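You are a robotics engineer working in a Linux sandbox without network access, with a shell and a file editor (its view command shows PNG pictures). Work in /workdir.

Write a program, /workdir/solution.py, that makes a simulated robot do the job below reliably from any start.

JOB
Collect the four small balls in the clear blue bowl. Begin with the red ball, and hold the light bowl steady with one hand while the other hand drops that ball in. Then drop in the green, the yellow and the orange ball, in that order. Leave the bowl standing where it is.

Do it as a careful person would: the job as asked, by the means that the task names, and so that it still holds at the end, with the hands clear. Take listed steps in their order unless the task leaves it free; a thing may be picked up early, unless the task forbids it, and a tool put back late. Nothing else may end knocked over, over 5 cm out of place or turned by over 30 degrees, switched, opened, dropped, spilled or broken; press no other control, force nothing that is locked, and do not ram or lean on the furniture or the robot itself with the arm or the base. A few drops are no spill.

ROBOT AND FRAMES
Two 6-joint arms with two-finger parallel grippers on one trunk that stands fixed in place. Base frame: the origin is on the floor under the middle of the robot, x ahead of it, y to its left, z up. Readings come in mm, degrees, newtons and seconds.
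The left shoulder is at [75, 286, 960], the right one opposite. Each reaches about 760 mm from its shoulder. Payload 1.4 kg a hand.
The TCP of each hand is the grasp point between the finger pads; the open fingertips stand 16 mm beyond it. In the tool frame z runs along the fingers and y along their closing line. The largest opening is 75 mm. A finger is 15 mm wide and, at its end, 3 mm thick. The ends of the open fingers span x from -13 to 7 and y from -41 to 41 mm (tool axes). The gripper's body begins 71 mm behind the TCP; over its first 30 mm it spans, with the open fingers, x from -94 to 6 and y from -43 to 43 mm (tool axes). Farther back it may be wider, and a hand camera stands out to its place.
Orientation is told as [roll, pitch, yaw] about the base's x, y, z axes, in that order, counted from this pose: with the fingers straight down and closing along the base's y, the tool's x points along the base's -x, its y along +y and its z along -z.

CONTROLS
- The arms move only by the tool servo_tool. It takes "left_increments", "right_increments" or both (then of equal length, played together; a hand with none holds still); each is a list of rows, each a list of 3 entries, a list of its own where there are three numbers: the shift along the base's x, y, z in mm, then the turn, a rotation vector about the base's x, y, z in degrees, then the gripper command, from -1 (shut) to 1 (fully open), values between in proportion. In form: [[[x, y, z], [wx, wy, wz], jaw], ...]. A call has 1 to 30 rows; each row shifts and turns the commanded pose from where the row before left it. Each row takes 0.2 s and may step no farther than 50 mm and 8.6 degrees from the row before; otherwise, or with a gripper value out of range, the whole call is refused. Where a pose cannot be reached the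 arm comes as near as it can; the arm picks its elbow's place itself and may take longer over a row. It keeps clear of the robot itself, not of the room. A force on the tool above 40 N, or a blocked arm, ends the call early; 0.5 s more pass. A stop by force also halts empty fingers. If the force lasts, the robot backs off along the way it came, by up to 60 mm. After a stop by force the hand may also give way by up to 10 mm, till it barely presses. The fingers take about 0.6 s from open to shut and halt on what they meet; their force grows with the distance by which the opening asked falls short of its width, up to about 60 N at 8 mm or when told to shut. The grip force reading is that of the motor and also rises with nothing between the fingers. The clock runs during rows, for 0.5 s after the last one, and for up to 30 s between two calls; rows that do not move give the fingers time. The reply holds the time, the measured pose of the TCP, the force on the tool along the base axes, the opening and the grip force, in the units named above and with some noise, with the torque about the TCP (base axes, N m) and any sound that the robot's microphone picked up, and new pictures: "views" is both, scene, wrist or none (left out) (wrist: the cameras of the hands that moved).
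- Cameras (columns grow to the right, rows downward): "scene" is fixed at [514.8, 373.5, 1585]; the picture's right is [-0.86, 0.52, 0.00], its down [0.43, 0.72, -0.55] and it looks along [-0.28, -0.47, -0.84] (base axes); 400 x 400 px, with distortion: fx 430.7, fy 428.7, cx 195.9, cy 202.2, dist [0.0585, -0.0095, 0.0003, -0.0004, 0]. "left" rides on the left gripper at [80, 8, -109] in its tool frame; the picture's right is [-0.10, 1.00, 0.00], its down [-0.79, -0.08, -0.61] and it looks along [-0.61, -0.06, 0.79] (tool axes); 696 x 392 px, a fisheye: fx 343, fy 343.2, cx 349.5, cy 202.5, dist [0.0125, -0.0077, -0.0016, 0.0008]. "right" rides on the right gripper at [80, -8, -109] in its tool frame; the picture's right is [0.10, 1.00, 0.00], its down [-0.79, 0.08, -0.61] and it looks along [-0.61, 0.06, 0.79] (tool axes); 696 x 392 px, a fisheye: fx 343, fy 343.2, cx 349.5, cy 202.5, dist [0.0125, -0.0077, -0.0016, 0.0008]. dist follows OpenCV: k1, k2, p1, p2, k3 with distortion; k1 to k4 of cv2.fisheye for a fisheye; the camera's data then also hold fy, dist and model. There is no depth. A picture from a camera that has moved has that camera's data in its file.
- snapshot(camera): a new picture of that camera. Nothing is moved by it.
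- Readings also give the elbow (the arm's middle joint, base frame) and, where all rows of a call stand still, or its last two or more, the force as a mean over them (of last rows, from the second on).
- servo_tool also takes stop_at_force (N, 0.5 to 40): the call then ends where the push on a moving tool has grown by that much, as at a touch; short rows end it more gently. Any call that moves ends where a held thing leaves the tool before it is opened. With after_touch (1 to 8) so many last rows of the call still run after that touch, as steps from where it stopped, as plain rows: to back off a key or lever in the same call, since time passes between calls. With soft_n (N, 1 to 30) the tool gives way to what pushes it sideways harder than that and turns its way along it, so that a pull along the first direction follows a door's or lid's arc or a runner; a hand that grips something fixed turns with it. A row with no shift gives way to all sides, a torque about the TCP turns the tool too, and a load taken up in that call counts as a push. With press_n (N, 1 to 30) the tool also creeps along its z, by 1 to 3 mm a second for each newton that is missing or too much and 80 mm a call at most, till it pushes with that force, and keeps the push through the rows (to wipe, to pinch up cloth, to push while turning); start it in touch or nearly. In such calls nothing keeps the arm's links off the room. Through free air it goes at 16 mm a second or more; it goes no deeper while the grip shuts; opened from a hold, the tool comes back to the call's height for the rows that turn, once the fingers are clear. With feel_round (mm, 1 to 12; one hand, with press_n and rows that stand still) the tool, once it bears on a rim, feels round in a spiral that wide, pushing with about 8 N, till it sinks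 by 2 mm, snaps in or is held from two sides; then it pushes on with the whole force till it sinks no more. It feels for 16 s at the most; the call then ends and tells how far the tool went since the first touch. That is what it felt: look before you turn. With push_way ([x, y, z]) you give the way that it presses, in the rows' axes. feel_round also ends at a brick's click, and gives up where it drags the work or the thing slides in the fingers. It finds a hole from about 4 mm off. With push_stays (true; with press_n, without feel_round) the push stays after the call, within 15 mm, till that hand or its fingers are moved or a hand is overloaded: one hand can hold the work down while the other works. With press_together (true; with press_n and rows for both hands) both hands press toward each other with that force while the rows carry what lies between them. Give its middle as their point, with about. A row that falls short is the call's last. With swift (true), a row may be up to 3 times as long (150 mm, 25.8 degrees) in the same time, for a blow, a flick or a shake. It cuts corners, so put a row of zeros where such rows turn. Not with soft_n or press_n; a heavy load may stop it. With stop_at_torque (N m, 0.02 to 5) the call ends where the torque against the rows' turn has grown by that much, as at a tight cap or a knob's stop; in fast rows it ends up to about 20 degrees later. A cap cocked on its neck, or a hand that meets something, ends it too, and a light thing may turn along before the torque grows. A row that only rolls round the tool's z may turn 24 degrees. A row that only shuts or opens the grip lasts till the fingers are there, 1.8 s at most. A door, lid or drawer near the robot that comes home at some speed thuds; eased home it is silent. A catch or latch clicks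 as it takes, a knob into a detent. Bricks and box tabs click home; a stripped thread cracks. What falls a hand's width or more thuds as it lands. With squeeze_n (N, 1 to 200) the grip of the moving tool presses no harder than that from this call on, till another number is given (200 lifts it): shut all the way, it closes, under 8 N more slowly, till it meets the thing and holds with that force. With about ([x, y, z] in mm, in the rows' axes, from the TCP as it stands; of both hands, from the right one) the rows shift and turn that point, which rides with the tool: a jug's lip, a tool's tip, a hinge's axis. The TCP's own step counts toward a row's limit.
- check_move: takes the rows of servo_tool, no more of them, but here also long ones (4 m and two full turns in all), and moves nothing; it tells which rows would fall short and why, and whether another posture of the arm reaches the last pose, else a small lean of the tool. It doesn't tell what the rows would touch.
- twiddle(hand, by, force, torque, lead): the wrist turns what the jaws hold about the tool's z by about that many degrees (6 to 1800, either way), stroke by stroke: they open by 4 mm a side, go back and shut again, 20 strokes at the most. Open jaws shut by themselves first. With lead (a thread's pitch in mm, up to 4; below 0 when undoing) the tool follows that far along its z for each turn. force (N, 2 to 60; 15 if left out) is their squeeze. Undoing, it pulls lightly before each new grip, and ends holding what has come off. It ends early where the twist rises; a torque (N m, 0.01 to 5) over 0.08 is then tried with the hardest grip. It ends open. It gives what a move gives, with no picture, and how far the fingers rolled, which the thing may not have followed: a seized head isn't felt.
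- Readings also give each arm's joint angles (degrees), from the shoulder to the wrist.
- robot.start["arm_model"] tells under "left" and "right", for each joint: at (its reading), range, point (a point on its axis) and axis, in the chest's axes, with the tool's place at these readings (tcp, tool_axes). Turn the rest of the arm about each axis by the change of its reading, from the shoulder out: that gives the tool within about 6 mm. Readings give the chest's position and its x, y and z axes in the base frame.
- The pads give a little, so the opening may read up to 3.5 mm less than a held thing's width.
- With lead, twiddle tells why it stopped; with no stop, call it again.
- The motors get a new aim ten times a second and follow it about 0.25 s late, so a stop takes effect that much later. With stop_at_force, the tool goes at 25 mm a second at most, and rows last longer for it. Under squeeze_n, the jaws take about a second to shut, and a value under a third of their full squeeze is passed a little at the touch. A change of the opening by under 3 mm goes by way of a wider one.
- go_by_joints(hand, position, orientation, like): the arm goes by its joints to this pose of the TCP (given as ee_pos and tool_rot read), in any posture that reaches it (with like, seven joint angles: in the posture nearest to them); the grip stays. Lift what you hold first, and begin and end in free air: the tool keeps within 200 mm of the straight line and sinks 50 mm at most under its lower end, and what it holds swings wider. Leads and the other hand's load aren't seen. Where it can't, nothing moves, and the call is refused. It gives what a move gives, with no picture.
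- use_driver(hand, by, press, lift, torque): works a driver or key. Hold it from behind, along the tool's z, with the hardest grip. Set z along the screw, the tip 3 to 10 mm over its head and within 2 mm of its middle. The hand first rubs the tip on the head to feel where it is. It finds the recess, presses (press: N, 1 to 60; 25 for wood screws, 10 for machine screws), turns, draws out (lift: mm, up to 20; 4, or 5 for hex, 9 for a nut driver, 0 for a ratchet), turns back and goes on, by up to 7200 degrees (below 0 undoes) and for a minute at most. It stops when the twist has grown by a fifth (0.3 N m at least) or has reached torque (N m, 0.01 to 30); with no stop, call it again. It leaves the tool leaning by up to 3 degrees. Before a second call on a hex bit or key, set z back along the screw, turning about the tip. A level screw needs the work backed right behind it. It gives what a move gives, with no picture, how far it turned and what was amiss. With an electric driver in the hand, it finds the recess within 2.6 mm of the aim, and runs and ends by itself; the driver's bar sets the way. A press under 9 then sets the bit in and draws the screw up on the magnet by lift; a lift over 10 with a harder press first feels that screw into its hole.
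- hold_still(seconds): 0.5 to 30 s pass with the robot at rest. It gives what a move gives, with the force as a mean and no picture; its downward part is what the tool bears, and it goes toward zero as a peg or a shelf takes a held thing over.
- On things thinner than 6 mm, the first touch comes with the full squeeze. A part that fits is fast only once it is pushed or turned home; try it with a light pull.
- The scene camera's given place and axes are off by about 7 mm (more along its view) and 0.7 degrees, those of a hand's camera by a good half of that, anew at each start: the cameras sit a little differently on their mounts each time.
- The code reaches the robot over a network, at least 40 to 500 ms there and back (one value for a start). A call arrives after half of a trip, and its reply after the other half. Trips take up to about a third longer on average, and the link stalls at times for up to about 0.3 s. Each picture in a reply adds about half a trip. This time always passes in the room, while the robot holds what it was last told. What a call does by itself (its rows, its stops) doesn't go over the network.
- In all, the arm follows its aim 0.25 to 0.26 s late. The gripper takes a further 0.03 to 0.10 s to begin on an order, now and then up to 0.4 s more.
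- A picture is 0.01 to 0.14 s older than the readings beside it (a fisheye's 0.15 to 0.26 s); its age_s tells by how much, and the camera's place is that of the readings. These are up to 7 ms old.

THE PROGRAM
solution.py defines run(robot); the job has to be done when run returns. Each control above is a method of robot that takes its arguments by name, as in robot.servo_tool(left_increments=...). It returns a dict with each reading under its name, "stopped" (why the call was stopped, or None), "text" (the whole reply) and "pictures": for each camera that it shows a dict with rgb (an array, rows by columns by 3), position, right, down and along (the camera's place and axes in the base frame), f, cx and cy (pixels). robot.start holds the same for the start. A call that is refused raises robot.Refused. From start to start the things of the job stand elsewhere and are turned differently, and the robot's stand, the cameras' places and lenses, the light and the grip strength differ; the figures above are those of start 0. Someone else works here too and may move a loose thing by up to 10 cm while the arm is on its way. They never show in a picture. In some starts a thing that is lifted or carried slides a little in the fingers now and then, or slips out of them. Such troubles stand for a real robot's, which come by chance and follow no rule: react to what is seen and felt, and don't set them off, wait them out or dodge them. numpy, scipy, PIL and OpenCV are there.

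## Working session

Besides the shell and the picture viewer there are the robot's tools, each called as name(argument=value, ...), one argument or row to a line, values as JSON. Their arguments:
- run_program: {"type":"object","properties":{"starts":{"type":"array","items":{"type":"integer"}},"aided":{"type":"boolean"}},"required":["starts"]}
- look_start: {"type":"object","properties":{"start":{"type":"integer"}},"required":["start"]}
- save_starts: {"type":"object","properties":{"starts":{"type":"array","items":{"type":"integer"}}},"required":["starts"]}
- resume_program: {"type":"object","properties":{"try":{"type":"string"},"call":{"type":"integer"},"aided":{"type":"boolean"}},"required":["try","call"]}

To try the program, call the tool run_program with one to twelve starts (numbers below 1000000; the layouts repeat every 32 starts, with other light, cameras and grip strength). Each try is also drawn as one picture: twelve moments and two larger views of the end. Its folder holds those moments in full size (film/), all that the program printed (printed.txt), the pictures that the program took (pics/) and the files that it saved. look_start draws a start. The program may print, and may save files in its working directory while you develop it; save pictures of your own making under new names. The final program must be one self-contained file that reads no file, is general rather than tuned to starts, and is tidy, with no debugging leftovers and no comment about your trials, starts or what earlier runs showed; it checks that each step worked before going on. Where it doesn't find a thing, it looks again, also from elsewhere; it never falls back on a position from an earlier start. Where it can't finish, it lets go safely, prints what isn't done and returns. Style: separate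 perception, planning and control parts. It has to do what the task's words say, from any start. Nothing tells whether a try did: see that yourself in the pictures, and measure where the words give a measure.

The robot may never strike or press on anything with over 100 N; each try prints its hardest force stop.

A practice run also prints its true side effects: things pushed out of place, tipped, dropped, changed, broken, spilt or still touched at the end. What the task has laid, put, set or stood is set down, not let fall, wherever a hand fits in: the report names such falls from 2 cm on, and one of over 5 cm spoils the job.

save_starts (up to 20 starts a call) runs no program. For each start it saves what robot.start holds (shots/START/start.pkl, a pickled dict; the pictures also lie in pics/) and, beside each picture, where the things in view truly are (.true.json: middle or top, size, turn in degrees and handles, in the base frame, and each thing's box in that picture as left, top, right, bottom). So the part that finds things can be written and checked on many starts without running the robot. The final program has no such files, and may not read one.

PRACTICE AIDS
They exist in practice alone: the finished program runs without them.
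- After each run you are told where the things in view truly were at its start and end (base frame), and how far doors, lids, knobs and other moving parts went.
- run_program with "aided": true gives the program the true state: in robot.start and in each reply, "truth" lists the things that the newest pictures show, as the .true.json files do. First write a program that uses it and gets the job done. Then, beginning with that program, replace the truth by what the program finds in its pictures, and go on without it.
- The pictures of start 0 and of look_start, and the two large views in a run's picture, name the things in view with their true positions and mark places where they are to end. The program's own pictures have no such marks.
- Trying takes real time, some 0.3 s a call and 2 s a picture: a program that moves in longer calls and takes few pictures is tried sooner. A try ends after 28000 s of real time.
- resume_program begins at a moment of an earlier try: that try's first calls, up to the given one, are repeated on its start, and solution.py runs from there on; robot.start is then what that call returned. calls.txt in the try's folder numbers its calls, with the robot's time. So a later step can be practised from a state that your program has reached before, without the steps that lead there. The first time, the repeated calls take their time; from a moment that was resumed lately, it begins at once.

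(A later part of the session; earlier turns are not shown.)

View /workdir/view/a.png

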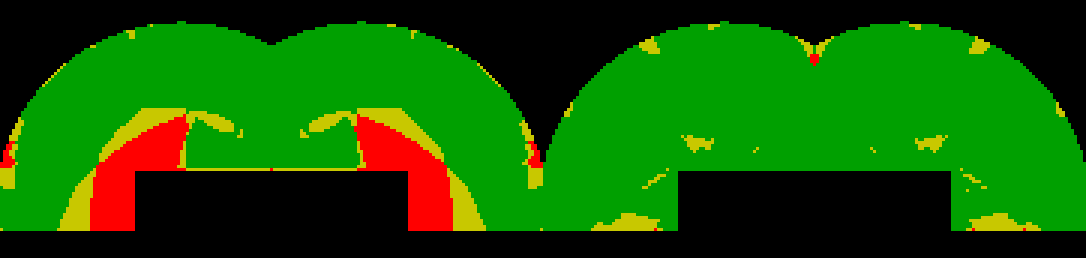

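```bash
cd /workdir && cat build.sh && wc -l parts/* && cat parts/00_head.py parts/10_perc.py
```

```text
#!/bin/bash
cd /workdir
if [ "$1" = final ]; then cat parts/[0-3]*.py | grep -v '^ *trace(' > solution.py; else cat parts/[0-3]*.py parts/90_dev.py > solution.py; fi
python3 -m py_compile solution.py
   61 parts/00_head.py
  244 parts/10_perc.py
   38 parts/11_tips.py
  108 parts/12_world.py
  338 parts/20_plan.py
  458 parts/30_ctrl.py
   25 parts/90_dev.py
 1272 total
"""Collect four balls in the clear blue bowl: red (with the bowl held), green, yellow, orange.

Lengths are in mm and, unless said otherwise, in the robot's base frame.
"""
from contextlib import contextmanager, suppress
from dataclasses import dataclass, field, replace

import cv2
import numpy as np
from scipy.ndimage import map_coordinates
from scipy.optimize import least_squares
from scipy.spatial.distance import cdist
from scipy.spatial.transform import Rotation

ORDER = ("red", "green", "yellow", "orange")
HANDS = ("left", "right")
UP = np.array([0.0, 0.0, 1.0])

BALL_RADIUS = 13.0
RIM_RADIUS = 65.8
RIM_HEIGHT = 76.0
BOWL_FLOOR = 4.0
BOWL_WALL = np.array([[32.0, 0.0], [44.0, 16.0], [53.5, 36.0], [61.0, 56.0], [66.0, 76.0]])  # radius, height


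def unit(v):
    v = np.asarray(v, float)
    return v / np.linalg.norm(v, axis=-1, keepdims=True)


def turn(vector):
    """Rotation matrix of a rotation vector in degrees."""
    return Rotation.from_rotvec(np.asarray(vector, float), degrees=True).as_matrix()


def turn_vector(matrix):
    return Rotation.from_matrix(matrix).as_rotvec(degrees=True)


def angle_between(rotations, rotation):
    """Degrees from one or many rotation matrices to another."""
    cosine = (np.sum(rotations * rotation, axis=(-2, -1)) - 1) / 2
    return np.degrees(np.arccos(np.clip(cosine, -1, 1)))


def level_distance(a, b):
    return np.linalg.norm((a - b)[..., :2], axis=-1)


def across(axis):
    """Two unit vectors at right angles to an axis and to each other."""
    first = unit(np.cross(axis, np.eye(3)[np.argmin(np.abs(axis))]))
    return first, np.cross(axis, first)


def circle(centre, normal, radius, count):
    first, second = across(normal)
    angle = np.linspace(0, 2 * np.pi, count, endpoint=False)[:, None]
    return centre + radius * (np.cos(angle) * first + np.sin(angle) * second)


# ======================================================================================
# Perception
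# ======================================================================================

HUE_RANGES = {"red": (-30, 9), "orange": (14, 36), "yellow": (38, 72), "green": (105, 160)}
EDGE_LOSS = 0.2     # pixels by which a ball's shaded edge lies inside its true outline


class View:
    """A picture with its camera's geometry."""

    def __init__(self, picture, shift=(0.0, 0.0, 0.0)):
        self.rgb = picture["rgb"].astype(np.float32)
        self.origin = np.asarray(picture["position"], float) + shift
        self.axes = unit([picture["right"], picture["down"], picture["along"]])
        self.focal = np.array([picture["f"], picture.get("fy", picture["f"])])
        self.centre = np.array([picture["cx"], picture["cy"]])
        self.fisheye = picture.get("model") == "fisheye"
        self.dist = np.asarray(picture.get("dist", np.zeros(5)), float)

    def _stretch(self, angle):
        return 1 + angle ** 2 * np.polyval(self.dist[3::-1], angle ** 2)

    def _distort(self, xy):
        k1, k2, p1, p2, k3 = self.dist
        x, y = xy[..., 0], xy[..., 1]
        r2 = np.minimum(x * x + y * y, 1.5)
        radial = 1 + r2 * (k1 + r2 * (k2 + r2 * k3))
        return np.stack([x * radial + 2 * p1 * x * y + p2 * (r2 + 2 * x * x),
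                         y * radial + 2 * p2 * x * y + p1 * (r2 + 2 * y * y)], -1)

    def project(self, points):
        local = (np.asarray(points, float) - self.origin) @ self.axes.T
        if self.fisheye:
            off_axis = np.maximum(np.linalg.norm(local[..., :2], axis=-1, keepdims=True), 1e-9)
            angle = np.minimum(np.arctan2(off_axis, local[..., 2:]), 1.6)
            xy = local[..., :2] / off_axis * angle * self._stretch(angle)
        else:
            xy = self._distort(local[..., :2] / np.maximum(local[..., 2:], 1.0))
        return xy * self.focal + self.centre

    def rays(self, pixels):
        seen = (np.asarray(pixels, float) - self.centre) / self.focal
        if self.fisheye:
            radius = np.maximum(np.linalg.norm(seen, axis=-1, keepdims=True), 1e-9)
            angle = radius
            for _ in range(5):
                angle = radius / self._stretch(angle)
            local = np.concatenate([seen / radius * np.sin(angle), np.cos(angle)], -1)
        else:
            xy = seen
            for _ in range(5):
                xy = xy + seen - self._distort(xy)
            local = np.concatenate([xy, np.ones_like(xy[..., :1])], -1)
        return unit(local @ self.axes)

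    def at_height(self, point, height):
        """Where the line of sight through a point meets a level plane."""
        sight = point - self.origin
        return self.origin + sight * (height - self.origin[2]) / min(sight[2], -1e-6)

    def shows(self, pixels, border=2):
        size = np.array(self.rgb.shape[1::-1])
        return np.all((pixels >= border) & (pixels <= size - 1 - border), axis=-1)


def sample(image, pixels):
    return map_coordinates(image, [pixels[..., 1], pixels[..., 0]], order=1, mode="nearest")


def peak_positions(profiles):
    """Sub-sample index and height of the highest point in each row."""
    rows = np.arange(len(profiles))
    index = np.clip(profiles.argmax(axis=1), 1, profiles.shape[1] - 2)
    before, top, after = (profiles[rows, index + k] for k in (-1, 0, 1))
    bend = np.minimum(before - 2 * top + after, -1e-6)
    return index + np.clip((before - after) / (2 * bend), -1, 1), top


@dataclass
class Ball:
    centre: np.ndarray
    outline: float      # share of the outline that was seen
    pixels: float       # radius in the picture


def colour_mask(view, colour, min_saturation=0.42):
    hue, saturation, value = cv2.split(cv2.cvtColor(view.rgb / 255, cv2.COLOR_RGB2HSV))
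    low, high = HUE_RANGES[colour]
    return ((hue - low) % 360 <= high - low) & (saturation > min_saturation) & (value > 0.15)


def fit_cone(rays, tolerance):
    """The round cone that most rays lie on and fewest lie outside of: axis, half angle, share."""
    picks = np.random.default_rng(0).integers(len(rays), size=(300, 3))
    a, b, c = (rays[picks[:, k]] for k in range(3))
    axes = np.cross(b - a, c - a)
    axes /= np.maximum(np.linalg.norm(axes, axis=1, keepdims=True), 1e-12)
    axes *= np.sign(np.sum(axes * a, axis=1, keepdims=True))
    angles = np.arccos(np.clip(axes @ rays.T, -1, 1))
    misses = angles - angles[np.arange(len(picks)), picks[:, 0], None]
    score = np.exp(-(misses / tolerance) ** 2).sum(axis=1) - (misses > 2 * tolerance).sum(axis=1)
    score[angles.max(axis=1) > 0.8] = -np.inf
    miss = misses[score.argmax()]
    for _ in range(3):
        on_cone = np.abs(miss) < 1.5 * tolerance
        if on_cone.sum() < 8:
            return None
        plane = np.linalg.lstsq(rays[on_cone], np.ones(on_cone.sum()), rcond=None)[0]
        axis, half_angle = unit(plane), np.arccos(min(1 / np.linalg.norm(plane), 1.0))
        miss = np.arccos(np.clip(rays @ axis, -1, 1)) - half_angle
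    return axis, half_angle, on_cone.sum()


def fit_ball(view, blob):
    """A ball's place from the outline of a coloured blob; its range follows from its size."""
    rows, columns = np.nonzero(blob)
    middle = np.array([columns.mean(), rows.mean()])
    reach = np.hypot(columns - middle[0], rows - middle[1]).max() + 4
    tint = np.median(view.rgb[rows, columns], axis=0)
    strength = view.rgb @ unit(tint - tint.mean()).astype(np.float32)
    spokes = circle(np.zeros(3), UP, 1.0, 72)[:, :2]
    steps = np.arange(0, reach, 0.25)
    lines = middle + spokes[:, None] * steps[:, None]
    profiles = cv2.GaussianBlur(sample(strength, lines), (13, 1), 2.0)
    inside = sample(blob.astype(np.float32), lines) > 0.5
    last = len(steps) - 1 - inside[:, ::-1].argmax(axis=1)
    fall = -np.gradient(profiles, axis=1) * (np.abs(np.arange(len(steps)) - last[:, None]) <= 12)
    index, _ = peak_positions(fall)
    edge = middle + spokes * 0.25 * index[:, None]
    edge = edge[inside.any(axis=1) & view.shows(edge)]
    if len(edge) < 20:
        return None
    cone = fit_cone(view.rays(edge), (0.35 + 0.008 * reach) / view.focal[0])
    if cone is None or cone[1] < 2 / view.focal[0]:
        return None
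    axis, half_angle, count = cone
    half_angle += EDGE_LOSS / view.focal[0]
    return Ball(view.origin + axis * BALL_RADIUS / np.sin(half_angle), count / len(spokes),
                half_angle * view.focal[0])


def find_balls(view, colour):
    """All round, ball-like blobs of one colour, the clearest first."""
    mask = colour_mask(view, colour).astype(np.uint8)
    mask = cv2.morphologyEx(mask, cv2.MORPH_OPEN, np.ones((3, 3), np.uint8))
    count, labels, stats, _ = cv2.connectedComponentsWithStats(mask)
    saturation = 1 - view.rgb.min(axis=2) / np.maximum(view.rgb.max(axis=2), 1)
    balls = []
    for label in range(1, count):
        _, _, width, height, area = stats[label]
        if not 25 <= area <= 9000 or area < 0.3 * max(width, height) ** 2:
            continue
        blob = labels == label
        if np.percentile(saturation[blob], 75) < 0.5:
            continue
        ball = fit_ball(view, blob)
        if ball is not None and ball.outline > 0.4:
            balls.append(ball)
    return sorted(balls, key=lambda ball: -ball.outline)


@dataclass
class Rim:
    centre: np.ndarray
    normal: np.ndarray
    outline: float      # share of the ring that was seen


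def blue_lines(view):
    """How much bluer each pixel is than its surroundings."""
    red, green, blue = cv2.split(cv2.GaussianBlur(view.rgb, (0, 0), 0.7))
    blueness = np.maximum(blue - np.maximum(red, green), 0) / (blue + 30)
    size = 19 if view.fisheye else 7
    kernel = cv2.getStructuringElement(cv2.MORPH_ELLIPSE, (size, size))
    return cv2.morphologyEx(blueness, cv2.MORPH_TOPHAT, kernel)


def guess_rims(view, lines, low, high, count):
    """Level rings of the rim's size, between two heights, that many blue lines lie on; the best first."""
    cell = 3.0
    nearest, farthest = max(view.origin[2] - high, 30), max(view.origin[2] - low, 35)
    depth = np.sqrt(nearest * farthest)
    xs, ys = np.arange(-100, 900, cell), np.arange(-800, 800, cell)
    grid = np.stack([*np.meshgrid(xs, ys), np.full((len(ys), len(xs)), view.origin[2] - depth)], -1)
    pixels = view.project(grid)
    usable = view.shows(pixels) & (level_distance(grid, view.origin) < 5 * depth)
    plan = (sample(np.minimum(lines, 0.15), pixels) * usable).astype(np.float32)
    guesses = []
    for below in np.geomspace(nearest, farthest, 2 + int(np.log(farthest / nearest) / 0.04)):
        radius = RIM_RADIUS * depth / below
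        span = cell * np.arange(-int(radius / cell) - 4, int(radius / cell) + 5)
        ring = np.exp(-0.5 * ((np.hypot(*np.meshgrid(span, span)) - radius) / 3.0) ** 2)
        votes = cv2.filter2D(plan, -1, ring / ring.sum(), borderType=cv2.BORDER_CONSTANT)
        index = np.unravel_index(votes.argmax(), votes.shape)
        guesses.append(Rim(view.at_height(grid[index], view.origin[2] - below), UP, votes[index]))
    distinct = []
    for guess in sorted(guesses, key=lambda guess: -guess.outline):
        if all(np.linalg.norm(guess.centre - kept.centre) > 12 for kept in distinct):
            distinct.append(guess)
    return distinct[:count]


def fit_rim(view, lines, guess):
    """Pull a ring, free to tilt a little, onto the blue line near it."""
    lean_allowed = 5.0 if view.fisheye else 0.7
    state = np.array([*guess.centre, *np.degrees(np.cross(UP, guess.normal))[:2]])
    count = 120

    def normal_of(state):
        return turn([state[3], state[4], 0]) @ UP

    def misses(state, rays):
        normal = normal_of(state)
        reach = (state[:3] - view.origin) @ normal / (rays @ normal)
        off = np.linalg.norm(view.origin + rays * reach[:, None] - state[:3], axis=1) - RIM_RADIUS
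        return np.concatenate([off / scale, state[3:] / lean_allowed])

    for band in (16.0, 12.0, 8.0, 5.0, 4.0):
        scale = max(0.5, np.linalg.norm(state[:3] - view.origin) / view.focal[0] * 0.6)
        outward = circle(np.zeros(3), normal_of(state), 1.0, count)
        steps = np.linspace(-1, 1, 41) * max(band, 5 * scale)
        points = state[:3] + outward[:, None] * (RIM_RADIUS + steps)[:, None]
        pixels = view.project(points)
        profiles = sample(lines, pixels) * view.shows(pixels)
        index, height = peak_positions(cv2.GaussianBlur(profiles, (9, 1), 1.5))
        found = (height > 0.04) & (index > 1) & (index < len(steps) - 2)
        if found.sum() < 0.2 * count:
            return None
        radii = RIM_RADIUS + np.interp(index[found], np.arange(len(steps)), steps)
        rays = unit(state[:3] + outward[found] * radii[:, None] - view.origin)
        fit = least_squares(misses, state, args=(rays,), loss="cauchy", f_scale=band / 4, max_nfev=25)
        state = fit.x
    return Rim(state[:3], normal_of(state), np.sum(np.abs(fit.fun[:-2]) < 2) / count)


def find_rim(view, low, high, last=None):
    """The bowl's rim between two heights; last is where it was seen before."""
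    lines = blue_lines(view)
    guesses = guess_rims(view, lines, low, high, 4 if view.fisheye else 2) + ([last] if last else [])
    rims = [fit_rim(view, lines, guess) for guess in guesses]
    rims = [rim for rim in rims if rim is not None and rim.outline > 0.4
            and low - 20 < rim.centre[2] < high + 20 and rim.normal[2] > np.cos(np.radians(12))]
    return max(rims, key=lambda rim: rim.outline, default=None)
```

```bash
cd /workdir && cat parts/11_tips.py parts/12_world.py
```

```text
# Outline of the two fingertips in the right hand's picture, in pixels from the tip, clockwise.
TIP_OUTLINES = (np.array([[-28.3, 33], [-2.3, 0], [3, 0.6], [4.6, 12], [4.1, 30]]),
                np.array([[-9.6, 35], [-9.2, 20.5], [-3.7, 0.7], [1.8, 0.3], [25, 35]]))
TIP_POINTS = np.array([[6.6, -39.1, 15.8], [6.6, 39.1, 15.8]])


def find_tip(view, outline, guess):
    """Pixel of the dark wedge with this outline near a guess, and the contrast of its weakest side."""
    brightness = np.log(cv2.GaussianBlur(view.rgb.max(axis=2), (0, 0), 0.8) + 10)
    span = np.arange(-26, 26.1, 0.5)
    places = guess + np.stack(np.meshgrid(span, span), -1)
    middle = outline.mean(axis=0)
    sides = []
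    for start, end in zip(outline[:-1], outline[1:]):
        outward = unit([end[1] - start[1], start[0] - end[0]])
        outward *= np.sign(outward @ (start - middle))
        points = np.linspace(start, end, 8)[1:-1, None, None] + places
        step = sample(brightness, points + outward) - sample(brightness, points - outward)
        sides.append(np.tanh(step / 0.4).mean(axis=0))
    score = np.sum(sides, axis=0)
    index = np.unravel_index(score.argmax(), score.shape)
    return places[index], min(side[index] for side in sides)


def mount_error(view, hand, position, rotation):
    """How far the hand's camera sits from its given place (tool axes), seen from the open fingertips."""
    outlines = TIP_OUTLINES if hand == "right" else [o * [-1, 1] for o in TIP_OUTLINES[::-1]]
    tips = position + TIP_POINTS @ rotation.T
    pixels, contrasts = zip(*(find_tip(view, o, g) for o, g in zip(outlines, view.project(tips))))
    first, second = view.rays(np.array(pixels))
    gap = tips[1] - tips[0]
    ranges = np.linalg.lstsq(np.column_stack([-first, second]), gap, rcond=None)[0]
    skew = np.linalg.norm(second * ranges[1] - first * ranges[0] - gap)
    seen = view.origin + (first * ranges[0] + second * ranges[1]) / 2
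    error = (tips.mean(axis=0) - seen) @ rotation
    return error if min(contrasts) > 0.2 and skew < 2 and np.linalg.norm(error) < 16 else None




@dataclass
class Sighting:
    place: np.ndarray
    spread: float       # how far off it may be
    found: object = None


class World:
    """Where the table top, the bowl's rim and the balls were last seen."""

    def __init__(self):
        self.known = {}
        self.table = None
        self._table_heights = []
        self._scene_errors = []
        self._last_rims = {}

    @property
    def bowl(self):
        """The middle of the bowl's foot."""
        return np.append(self.known["bowl"].place[:2], self.table)

    def ball(self, colour):
        return np.append(self.known[colour].place[:2], self.table + BALL_RADIUS)

    def forget(self, name):
        self.known.pop(name, None)

    def update(self, scene, hand_views):
        """Take in a scene view (or None) and {hand: (view, TCP)}; return what the hands' cameras show."""
        far = self._from_scene(scene) if scene else {}
        near = {}
        for hand, (view, tcp) in hand_views.items():
            for name, seen in self._from_hand(hand, view, tcp).items():
                if name not in near or seen.spread < near[name].spread:
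                    near[name] = seen
        for name in far.keys() & near.keys():
            error = (near[name].place - far[name].place) * [1, 1, 0]
            if near[name].spread < 12 and np.linalg.norm(error) < 50:
                self._scene_errors.append(error)
        for name, seen in far.items():
            if self._scene_errors:
                seen = Sighting(seen.place + np.median(self._scene_errors, axis=0), 10.0)
            self._note(name, seen)
        for name, seen in near.items():
            self._note(name, seen)
        return near

    def _note(self, name, seen):
        old = self.known.get(name)
        if (old is None or seen.spread <= max(old.spread, 13)
                or level_distance(seen.place, old.place) > 1.5 * (seen.spread + old.spread)):
            self.known[name] = seen

    def _note_rim_height(self, height, spread):
        self._table_heights.append((height - RIM_HEIGHT, spread))
        heights, spreads = np.array(self._table_heights).T
        self.table = np.average(heights, weights=spreads ** -3)

    def _rim_heights(self):
        return (600, 1000) if self.table is None else (self.table + RIM_HEIGHT - 28, self.table + RIM_HEIGHT + 28)

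    def _lying_ball(self, view, colour, slack):
        """The clearest ball of this colour that lies about at the table's height, near the robot."""
        for ball in find_balls(view, colour) if self.table is not None else ():
            sight = np.linalg.norm(ball.centre - view.origin)
            level = abs(ball.centre[2] - self.table - BALL_RADIUS) < 22 + slack * sight
            if level and ball.centre[0] < 800 and abs(ball.centre[1]) < 850 and (ball.outline > 0.6 or sight < 260):
                return ball
        return None

    def _from_scene(self, view):
        seen = {}
        rim = find_rim(view, *self._rim_heights())
        if rim is not None:
            self._note_rim_height(rim.centre[2], 14.0)
            seen["bowl"] = Sighting(view.at_height(rim.centre, self.table + RIM_HEIGHT), 20.0)
        for colour in ORDER:
            ball = self._lying_ball(view, colour, 0.12)
            if ball is not None:
                seen[colour] = Sighting(view.at_height(ball.centre, self.table + BALL_RADIUS), 20.0)
        return seen

    def _from_hand(self, hand, view, tcp):
        def sighting(thing):
            spread = (2 + 0.07 * np.linalg.norm(thing.centre - tcp)) / min(thing.outline + 0.3, 1)
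            return Sighting(thing.centre, spread, thing)

        seen = {}
        rim = find_rim(view, *self._rim_heights(), self._last_rims.get(hand))
        if rim is not None:
            seen["bowl"] = sighting(rim)
            self._last_rims[hand] = rim
            self._note_rim_height(rim.centre[2], seen["bowl"].spread)
        for colour in ORDER:
            ball = self._lying_ball(view, colour, 0.08)
            if ball is not None:
                seen[colour] = sighting(ball)
        return seen


def balls_in_bowl(sightings):
    """The colours that one picture from above shows within the bowl."""
    bowl = sightings.get("bowl")
    return {colour for colour in ORDER
            if bowl and colour in sightings and level_distance(sightings[colour].place, bowl.place) < 42}
```

```bash
cd /workdir && cat parts/20_plan.py
```

```text
# ======================================================================================
# Planning
# ======================================================================================

FINGERS_DOWN = np.diag([-1.0, 1.0, -1.0])
BEAM = np.array([[-65.0, -432.0, 795.0], [163.0, 432.0, 855.0]])    # the robot's cross beam
POSTS = np.array([[60.0, 300.0, 1060.0], [60.0, -300.0, 1060.0]])   # tops of the arms' pedestals
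POST_RADIUS = 55.0
LINK_RADIUS = 43.0
FULL_OPENING = 75.0
PICK_OPENING = 52.0
DROP_OPENING = 36.0
HOLD_OPENING = 30.0
TIP_CLEARANCE = 3.0         # between fingertips and table when gripping a ball
WALL_SLOPE = 16.0           # degrees, of the bowl's wall just under the rim
PINCH_RADIUS = RIM_RADIUS - 2.0             # of the middle of the wall under the rim's bead
RIM_IN_TOOL = np.array([-6.0, 0.0, -5.0])   # where the rim crosses the pads of the holding hand
TRAVEL_HEIGHT = RIM_HEIGHT + 45.0           # of the TCP over the table
# Gaps to the robot's body, the balls, the other arm, the table and the bowl: the least allowed, and ample ones.
LEAST_GAPS = np.array([13.0, 1.0, 10.0, 1.0, 1.0])
AMPLE_GAPS = np.array([35.0, 22.0, 36.0, 18.0, 20.0])


@dataclass
class Pose:
    position: np.ndarray
    rotation: np.ndarray

    def shifted(self, shift):
        return Pose(self.position + shift, self.rotation)


@dataclass
class Plan:
    pose: Pose
    point: np.ndarray       # the point of the tool that goes to the target, in tool axes
    approach: np.ndarray    # from the pose to where the hand hovers before it
    opening: float          # of the fingers along the approach
    bowl_side: str          # the hand keeps "outside" of the bowl, goes "inside" or is "astride" its rim
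    cost: float
    upright: np.ndarray = field(default_factory=UP.copy)    # the bowl's axis that the pose was set for

    @property
    def target(self):
        return self.pose.position + self.pose.rotation @ self.point

    @property
    def hover(self):
        return self.pose.shifted(self.approach)


def hand_spheres(opening):
    """Spheres (x, y, z, radius in tool axes) that fill the fingers, the gripper and its camera."""
    spheres = []
    for z in (14, 6, -4, -15, -27, -40, -56):
        radius = min(1.5 + 0.15 * (16 - z), 11.0)
        back = max(-19 + 0.72 * z, -60)
        for x in np.linspace(back + radius, 9 - radius, 2 if z > 0 else 4):
            spheres += [(x, side * (opening / 2 + radius), z, radius) for side in (-1, 1)]
    spheres += [(x, y, -86, 19) for x in (-78, -44, -10) for y in (-28, 0, 28)]
    spheres += [(-44, 0, -120, 33), (-44, 0, -160, 35), (80, 0, -109, 22), (50, 0, -115, 12), (20, 0, -120, 12)]
    return np.array(spheres, float)


class Arm:
    """Kinematics and bulk of one arm; all methods take a batch of postures or poses."""

    def __init__(self, model, chest_position, chest_axes):
        chest = np.array(chest_axes, float).T
        self.reference = np.array(model["at"], float)
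        self.limits = np.array(model["range"], float)
        self.points = np.array(model["point"]) @ chest.T + chest_position
        self.axes = np.array(model["axis"]) @ chest.T
        self.tcp = chest @ model["tcp"] + chest_position
        self.tool = chest @ np.array(model["tool_axes"]).T
        self.moving = self.limits[:, 1] > self.limits[:, 0]
        self.foot = self.points[0]

    def forward(self, joints):
        """TCP, tool rotation, and each joint's point and axis."""
        rotation = np.tile(np.eye(3), (len(joints), 1, 1))
        shift = np.zeros((len(joints), 3))
        points, axes = [], []
        for point, axis, angle in zip(self.points, self.axes, (joints - self.reference).T):
            points.append(rotation @ point + shift)
            axes.append(rotation @ axis)
            rotation = rotation @ turn(angle[:, None] * axis)
            shift = points[-1] - rotation @ point
        return rotation @ self.tcp + shift, rotation @ self.tool, np.stack(points, 1), np.stack(axes, 1)

    def bearing(self, positions):
        offsets = positions - self.foot
        return np.degrees(np.arctan2(offsets[..., 1], offsets[..., 0]))

    def inverse(self, positions, rotations):
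        """Joint angles, and how many degrees they keep from their limits (below 0: out of reach)."""
        joints = np.tile([0.0, 35.0, 0.0, 85.0, 55.0, 90.0, 0.0], (len(positions), 1))
        swing = self.bearing(positions) - self.bearing(self.points[4])
        joints[:, 0] = self.reference[0] + self.axes[0, 2] * swing
        lever = 200.0
        for _ in range(16):
            tcp, rotation, points, axes = self.forward(joints)
            twist = np.radians(turn_vector(rotations @ rotation.transpose(0, 2, 1)))
            error = np.concatenate([(positions - tcp) / lever, twist], axis=1)
            effect = np.concatenate([np.cross(axes, tcp[:, None] - points) / lever, axes], axis=2)
            damped = effect.transpose(0, 2, 1) @ effect + 0.002 * np.eye(6)
            step = np.degrees(effect @ np.linalg.solve(damped, error[..., None]))[..., 0]
            step *= 25 / np.maximum(np.abs(step).max(axis=1, keepdims=True), 25)
            joints = np.clip(joints + step, *self.limits.T)
        room = np.minimum(joints - self.limits[:, 0], self.limits[:, 1] - joints)
        room[:, 3] -= 12    # the elbow must stay well bent
        return joints, np.where(np.linalg.norm(error, axis=1) < 0.01, room[:, self.moving].min(axis=1), -1)

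    def spheres(self, joints, opening):
        """Centres and radii of spheres that fill the hand and the arm."""
        tcp, rotation, points, axes = self.forward(joints)
        hand = hand_spheres(opening)
        shoulder, elbow, wrist, knuckle = (points[:, k] for k in (1, 3, 4, 5))
        links = [a + share * (b - a) for a, b in ((shoulder, elbow), (elbow, wrist))
                 for share in (0.35, 0.57, 0.78, 1.0)]
        links += [knuckle, knuckle + 22 * unit(knuckle - (tcp + rotation @ [-44.0, 0.0, -167.0]))]
        centres = np.concatenate([tcp[:, None] + hand[:, :3] @ rotation.transpose(0, 2, 1), np.stack(links, 1)], 1)
        return centres, np.concatenate([hand[:, 3], np.full(len(links), LINK_RADIUS)])

    def spheres_at(self, pose, opening):
        """The same for a single pose, as a batch of one."""
        return self.spheres(self.inverse(pose.position[None], pose.rotation[None])[0], opening)


def wall_distance(points, bowl):
    """Distance of points from the bowl's wall, and whether they lie in its hollow."""
    flat = np.stack([level_distance(points, bowl), points[..., 2] - bowl[2]], -1)
    distance = np.inf
    for start, end in zip(BOWL_WALL[:-1], BOWL_WALL[1:]):
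        along = np.clip((flat - start) @ (end - start) / np.sum((end - start) ** 2), 0, 1)
        distance = np.minimum(distance, np.linalg.norm(flat - start - along[..., None] * (end - start), axis=-1))
    hollow = (flat[..., 1] < RIM_HEIGHT) & (flat[..., 0] < np.interp(flat[..., 1], *BOWL_WALL.T[::-1]))
    return distance, hollow


def bowl_distance(points, bowl, from_inside=False):
    """Signed distance from the bowl, for a hand that keeps outside of it or reaches into it."""
    distance, hollow = wall_distance(points, bowl)
    wrong_side = ~hollow & (points[..., 2] < bowl[2] + RIM_HEIGHT) & (distance < 25) if from_inside else hollow
    return np.where(wrong_side, -distance, distance)


@dataclass
class Obstacles:
    bowl: np.ndarray        # middle of its foot
    balls: list
    other_arm: tuple        # centres and radii of its spheres, as a batch of one

    def gaps(self, centres, radii, bowl_side="outside"):
        """For a batch of sphere sets, the gaps in the order of LEAST_GAPS."""
        far = np.full(centres.shape[:-1], 1000.0)
        body = np.linalg.norm(np.maximum(np.maximum(BEAM[0] - centres, centres - BEAM[1]), 0), axis=-1)
        for post in POSTS:
            distance = np.hypot(level_distance(centres, post), np.maximum(centres[..., 2] - post[2], 0))
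            near = (radii < LINK_RADIUS) & (centres[..., 2] > BEAM[1, 2])
            body = np.minimum(body, np.where(near, distance - POST_RADIUS, far))
        balls = np.min([far] + [np.linalg.norm(centres - ball, axis=-1) - BALL_RADIUS for ball in self.balls], axis=0)
        arm = (cdist(centres.reshape(-1, 3), self.other_arm[0][0]) - self.other_arm[1]).min(axis=1).reshape(far.shape)
        table = np.where(radii > 10, centres[..., 2] - self.bowl[2], far)
        wall = far if bowl_side == "astride" else bowl_distance(centres, self.bowl, bowl_side == "inside")
        return (np.stack([body, balls, arm, table, wall], axis=1) - radii).min(axis=-1)


def tool_rotations(pitches, rolls):
    """Fingers-down rotations all round; a pitch above 0 lowers the camera's side of the hand."""
    angles = np.array([(yaw, pitch, roll) for yaw in range(0, 360, 15) for pitch in pitches for roll in rolls], float)
    yaw, pitch, roll = (angles[:, [k]] for k in range(3))
    return turn(yaw * UP) @ FINGERS_DOWN @ turn(pitch * [0, -1, 0]) @ turn(roll * [1, 0, 0]), angles[:, 1], angles[:, 2]


def rank_plans(arm, obstacles, target, rotations, points, approaches, costs, opening, bowl_side, failed):
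    """The best few candidates that are in reach, clear all along their approach and unlike each other."""
    approaches = np.broadcast_to(approaches, points.shape)
    positions = target - np.einsum("nij,nj->ni", rotations, points)
    low, low_room = arm.inverse(positions, rotations)
    high, high_room = arm.inverse(positions + approaches, rotations)
    room = np.minimum(low_room, high_room)
    keep = np.nonzero(room > 3)[0]
    if len(keep) == 0:
        return []
    (low_centres, radii), (high_centres, _) = arm.spheres(low[keep], opening), arm.spheres(high[keep], opening)
    gaps = np.min([obstacles.gaps(low_centres + share * (high_centres - low_centres), radii, bowl_side)
                   for share in (0, 0.15, 0.3, 0.5, 0.75, 1)], axis=0)
    costs = (costs[keep] + 40 * np.sum(np.maximum((AMPLE_GAPS - gaps) / (AMPLE_GAPS - LEAST_GAPS), 0) ** 2, axis=1)
             + 0.06 * np.maximum(20 - room[keep], 0) ** 2 + 0.04 * np.abs(low[keep, 6]))
    for rotation in failed:
        costs += 25 * (angle_between(rotations[keep], rotation) < 25)
    plans = []
    for index in np.argsort(costs):
        k = keep[index]
        if len(plans) < 10 and np.all(gaps[index] > LEAST_GAPS) and not any(
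                angle_between(rotations[k], plan.pose.rotation) < 20 for plan in plans):
            pose = Pose(positions[k], rotations[k])
            plans.append(Plan(pose, points[k], approaches[k], opening, bowl_side, costs[index]))
    return plans


def plan_picks(arm, obstacles, ball, failed):
    """Grips on a ball that lies on the table; failed lists tool rotations that have led to trouble."""
    rotations, pitch, roll = tool_rotations((-35, -22, -10, 0, 10, 20, 30, 40), (-8, 0, 8))
    corners = np.array([(x, side * (PICK_OPENING / 2 + 3), 16) for x in (-6, 7) for side in (-1, 1)])
    points = np.tile([-3.0, 0.0, 0.0], (len(rotations), 1))
    lowest = (rotations[:, 2] @ (corners - points[0]).T).min(axis=1)
    points[:, 2] = (lowest + BALL_RADIUS - TIP_CLEARANCE) / rotations[:, 2, 2]
    outward = unit((ball - obstacles.bowl) * [1, 1, 0])
    overhang = max(105 - level_distance(ball, obstacles.bowl), 0)
    approach = (TRAVEL_HEIGHT - BALL_RADIUS) * UP + overhang * outward
    sight = ball + np.linspace(0.25, 1, 8)[:, None] * (rotations @ [80.0, 0.0, -115.0])[:, None]
    hidden = bowl_distance(sight, obstacles.bowl).min(axis=1) < 10
    costs = 0.1 * np.abs(pitch - 10) + 0.5 * np.abs(roll) + 2.0 * (points[:, 2] - 6) + 15 * hidden
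    return rank_plans(arm, obstacles, ball, rotations, points, approach, costs, PICK_OPENING, "outside", failed)


def release_point(bowl, holder_at=None):
    """Where a ball is let go, from the bowl's foot: just clear of the balls in it, a little off the holder."""
    height = BOWL_FLOOR + 3 * BALL_RADIUS + 3
    return height * UP + (0 if holder_at is None else 8 * unit((bowl - holder_at) * [1, 1, 0]))


def plan_drops(arm, obstacles, grip, release, failed):
    """Poses that bring a ball, held at the tool's point grip, to release (from the bowl's foot)."""
    rotations, pitch, roll = tool_rotations((-5, 8, 20, 32), (-24, -12, 0, 12, 24))
    centring = (8 - 0.3 * pitch[:, None]) * unit(rotations[:, :, 0] * [1, 1, 0])   # the fingers widen to one side
    points = grip + np.einsum("ni,nij->nj", RIM_HEIGHT * UP - release - centring, rotations)
    costs = 0.02 * (pitch - 5) ** 2 + 0.1 * np.abs(roll)
    return rank_plans(arm, obstacles, obstacles.bowl + RIM_HEIGHT * UP, rotations, points,
                      (TRAVEL_HEIGHT - release[2]) * UP, costs, DROP_OPENING, "inside", failed)


def plan_holds(arm, obstacles, failed):
    """Pinches of the rim, with one finger inside the wall and one outside."""
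    slope = np.radians(WALL_SLOPE)
    rotations, points, approaches, costs = [], [], [], []
    for outward in circle(np.zeros(3), UP, 1.0, 24):
        down_wall = -np.cos(slope) * UP - np.sin(slope) * outward
        for side in (-1, 1):
            closing = side * (np.cos(slope) * outward - np.sin(slope) * UP)
            for pitch in (-10, 5, 18, 30):
                rotation = np.column_stack([np.cross(closing, down_wall), closing, down_wall])
                rotations.append(rotation @ turn([0, -pitch, 0]))
                points.append(RIM_IN_TOOL - PINCH_RADIUS * outward @ rotations[-1])
                approaches.append(-85 * down_wall)
                costs.append(0.1 * abs(pitch - 10) - 10 * outward[1] * np.sign(arm.foot[1]))
    return rank_plans(arm, obstacles, obstacles.bowl + RIM_HEIGHT * UP, np.array(rotations), np.array(points),
                      np.array(approaches), np.array(costs), HOLD_OPENING, "astride", failed)


def still_clear(arm, obstacles, plan, target):
    """Whether a plan keeps its room, give or take the error of seeing, with the target at a new place."""
    pose = plan.pose.shifted((target - plan.target) * [1, 1, 0])
    return np.all(obstacles.gaps(*arm.spheres_at(pose, plan.opening), plan.bowl_side) > LEAST_GAPS - [3, 4, 12, 10, 4])


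def lookout(arm, table, bearing=40, reach=280):
    """A pose high over the table, by default the arm's place of rest; the bearing counts to its own side."""
    swing = turn(UP * bearing * np.sign(arm.foot[1]))
    position = arm.foot * [1, 1, 0] + swing @ [reach, 0, 0] + max(table + 210, BEAM[1, 2] + 90) * UP
    return Pose(position, swing @ FINGERS_DOWN @ turn([0, -15, 0]))


def plan_path(arm, obstacles, start, goal, opening):
    """Poses from start to goal that follow an even swing of the joints, raised if need be; or None."""
    ends, room = arm.inverse(np.array([start.position, goal.position]), np.array([start.rotation, goal.rotation]))
    if room[1] < 0:
        return None
    end_gaps = obstacles.gaps(*arm.spheres(ends, opening))
    needed = np.minimum(LEAST_GAPS + 11, end_gaps.min(axis=0) - 2)
    share = np.linspace(0, 1, 25)[:, None]
    positions, rotations, _, _ = arm.forward(ends[0] + share * (ends[1] - ends[0]))
    positions += (1 - share) * (start.position - positions[0]) + share * (goal.position - positions[-1])
    positions[:, 2] = np.linspace(start.position[2], goal.position[2], len(share))
    inward = unit((arm.foot - positions) * [1, 1, 0]) * np.sin(np.pi * share)
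    lower = min(start.position[2], goal.position[2])
    for tuck in (0, 60, -60):
        for lift in (0, 35, 70, 110):
            way = positions + tuck * inward
            way[:, 2] = np.maximum(way[:, 2], lower + lift)
            joints, room = arm.inverse(way, rotations)
            if room[2:-1].min() >= 0 and np.all(obstacles.gaps(*arm.spheres(joints, opening)) > needed):
                return [Pose(*pose) for pose in zip(way, rotations)] + [goal]
    return None


def first_with_way(arm, obstacles, start, plans, opening):
    """The first of the plans whose hovering pose can be got to from the start; or None."""
    return next((plan for plan in plans if plan_path(arm, obstacles, start, plan.hover, opening)), None)


def plan_fetch(arm, obstacles, start, ball, release, failed):
    """The best grip on the ball from which it can also be carried into the bowl, with the cost of both."""
    for pick in plan_picks(arm, obstacles, ball, failed)[:5]:
        if plan_path(arm, obstacles, start, pick.hover, FULL_OPENING):
            drops = plan_drops(arm, obstacles, pick.point, release, failed)
            drop = first_with_way(arm, obstacles, pick.hover, drops[:5], 2 * BALL_RADIUS)
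            if drop:
                return replace(pick, cost=pick.cost + drop.cost + 0.1 * level_distance(ball, arm.foot))
    return None


def plan_steadying(holder, picker, obstacles, ball, failed_holds, failed_picks):
    """With both arms at rest: the hold on the rim that leaves the picker the most room, with the whole cost."""
    holder_rest, picker_rest = lookout(holder, obstacles.bowl[2]), lookout(picker, obstacles.bowl[2])
    around = Obstacles(obstacles.bowl, obstacles.balls + [ball], picker.spheres_at(picker_rest, FULL_OPENING))
    options = []
    for hold in plan_holds(holder, around, failed_holds):
        if len(options) < 4 and plan_path(holder, around, holder_rest, hold.hover, FULL_OPENING):
            beside = replace(obstacles, other_arm=holder.spheres_at(hold.pose, 4.0))
            release = release_point(obstacles.bowl, hold.pose.position)
            fetch = plan_fetch(picker, beside, picker_rest, ball, release, failed_picks)
            if fetch:
                options.append(replace(hold, cost=hold.cost + fetch.cost))
    return min(options, key=lambda plan: plan.cost, default=None)


def path_steps(start, poses, speed):
    """Steps (shift, turn) that follow the poses at an even pace, easing in and out."""
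    poses = [start, *poses]
    shifts = np.diff([pose.position for pose in poses], axis=0)
    turns = [turn_vector(b.rotation @ a.rotation.T) for a, b in zip(poses[:-1], poses[1:])]
    lengths = np.maximum(np.linalg.norm(shifts, axis=1) / speed, np.linalg.norm(turns, axis=1) / 7.5) + 1e-6
    marks = np.concatenate([[0], np.cumsum(lengths)])
    paces = np.ones(int(np.ceil(marks[-1])) + 1)
    paces[[0, -1]] = 0.5
    steps, last = [], start
    for mark in np.cumsum(paces) / paces.sum() * marks[-1]:
        k = min(np.searchsorted(marks, mark) - 1, len(lengths) - 1)
        part = (mark - marks[k]) / lengths[k]
        pose = Pose(poses[k].position + part * shifts[k], turn(part * turns[k]) @ poses[k].rotation)
        steps.append([(pose.position - last.position).tolist(), turn_vector(pose.rotation @ last.rotation.T).tolist()])
        last = pose
    return steps
```

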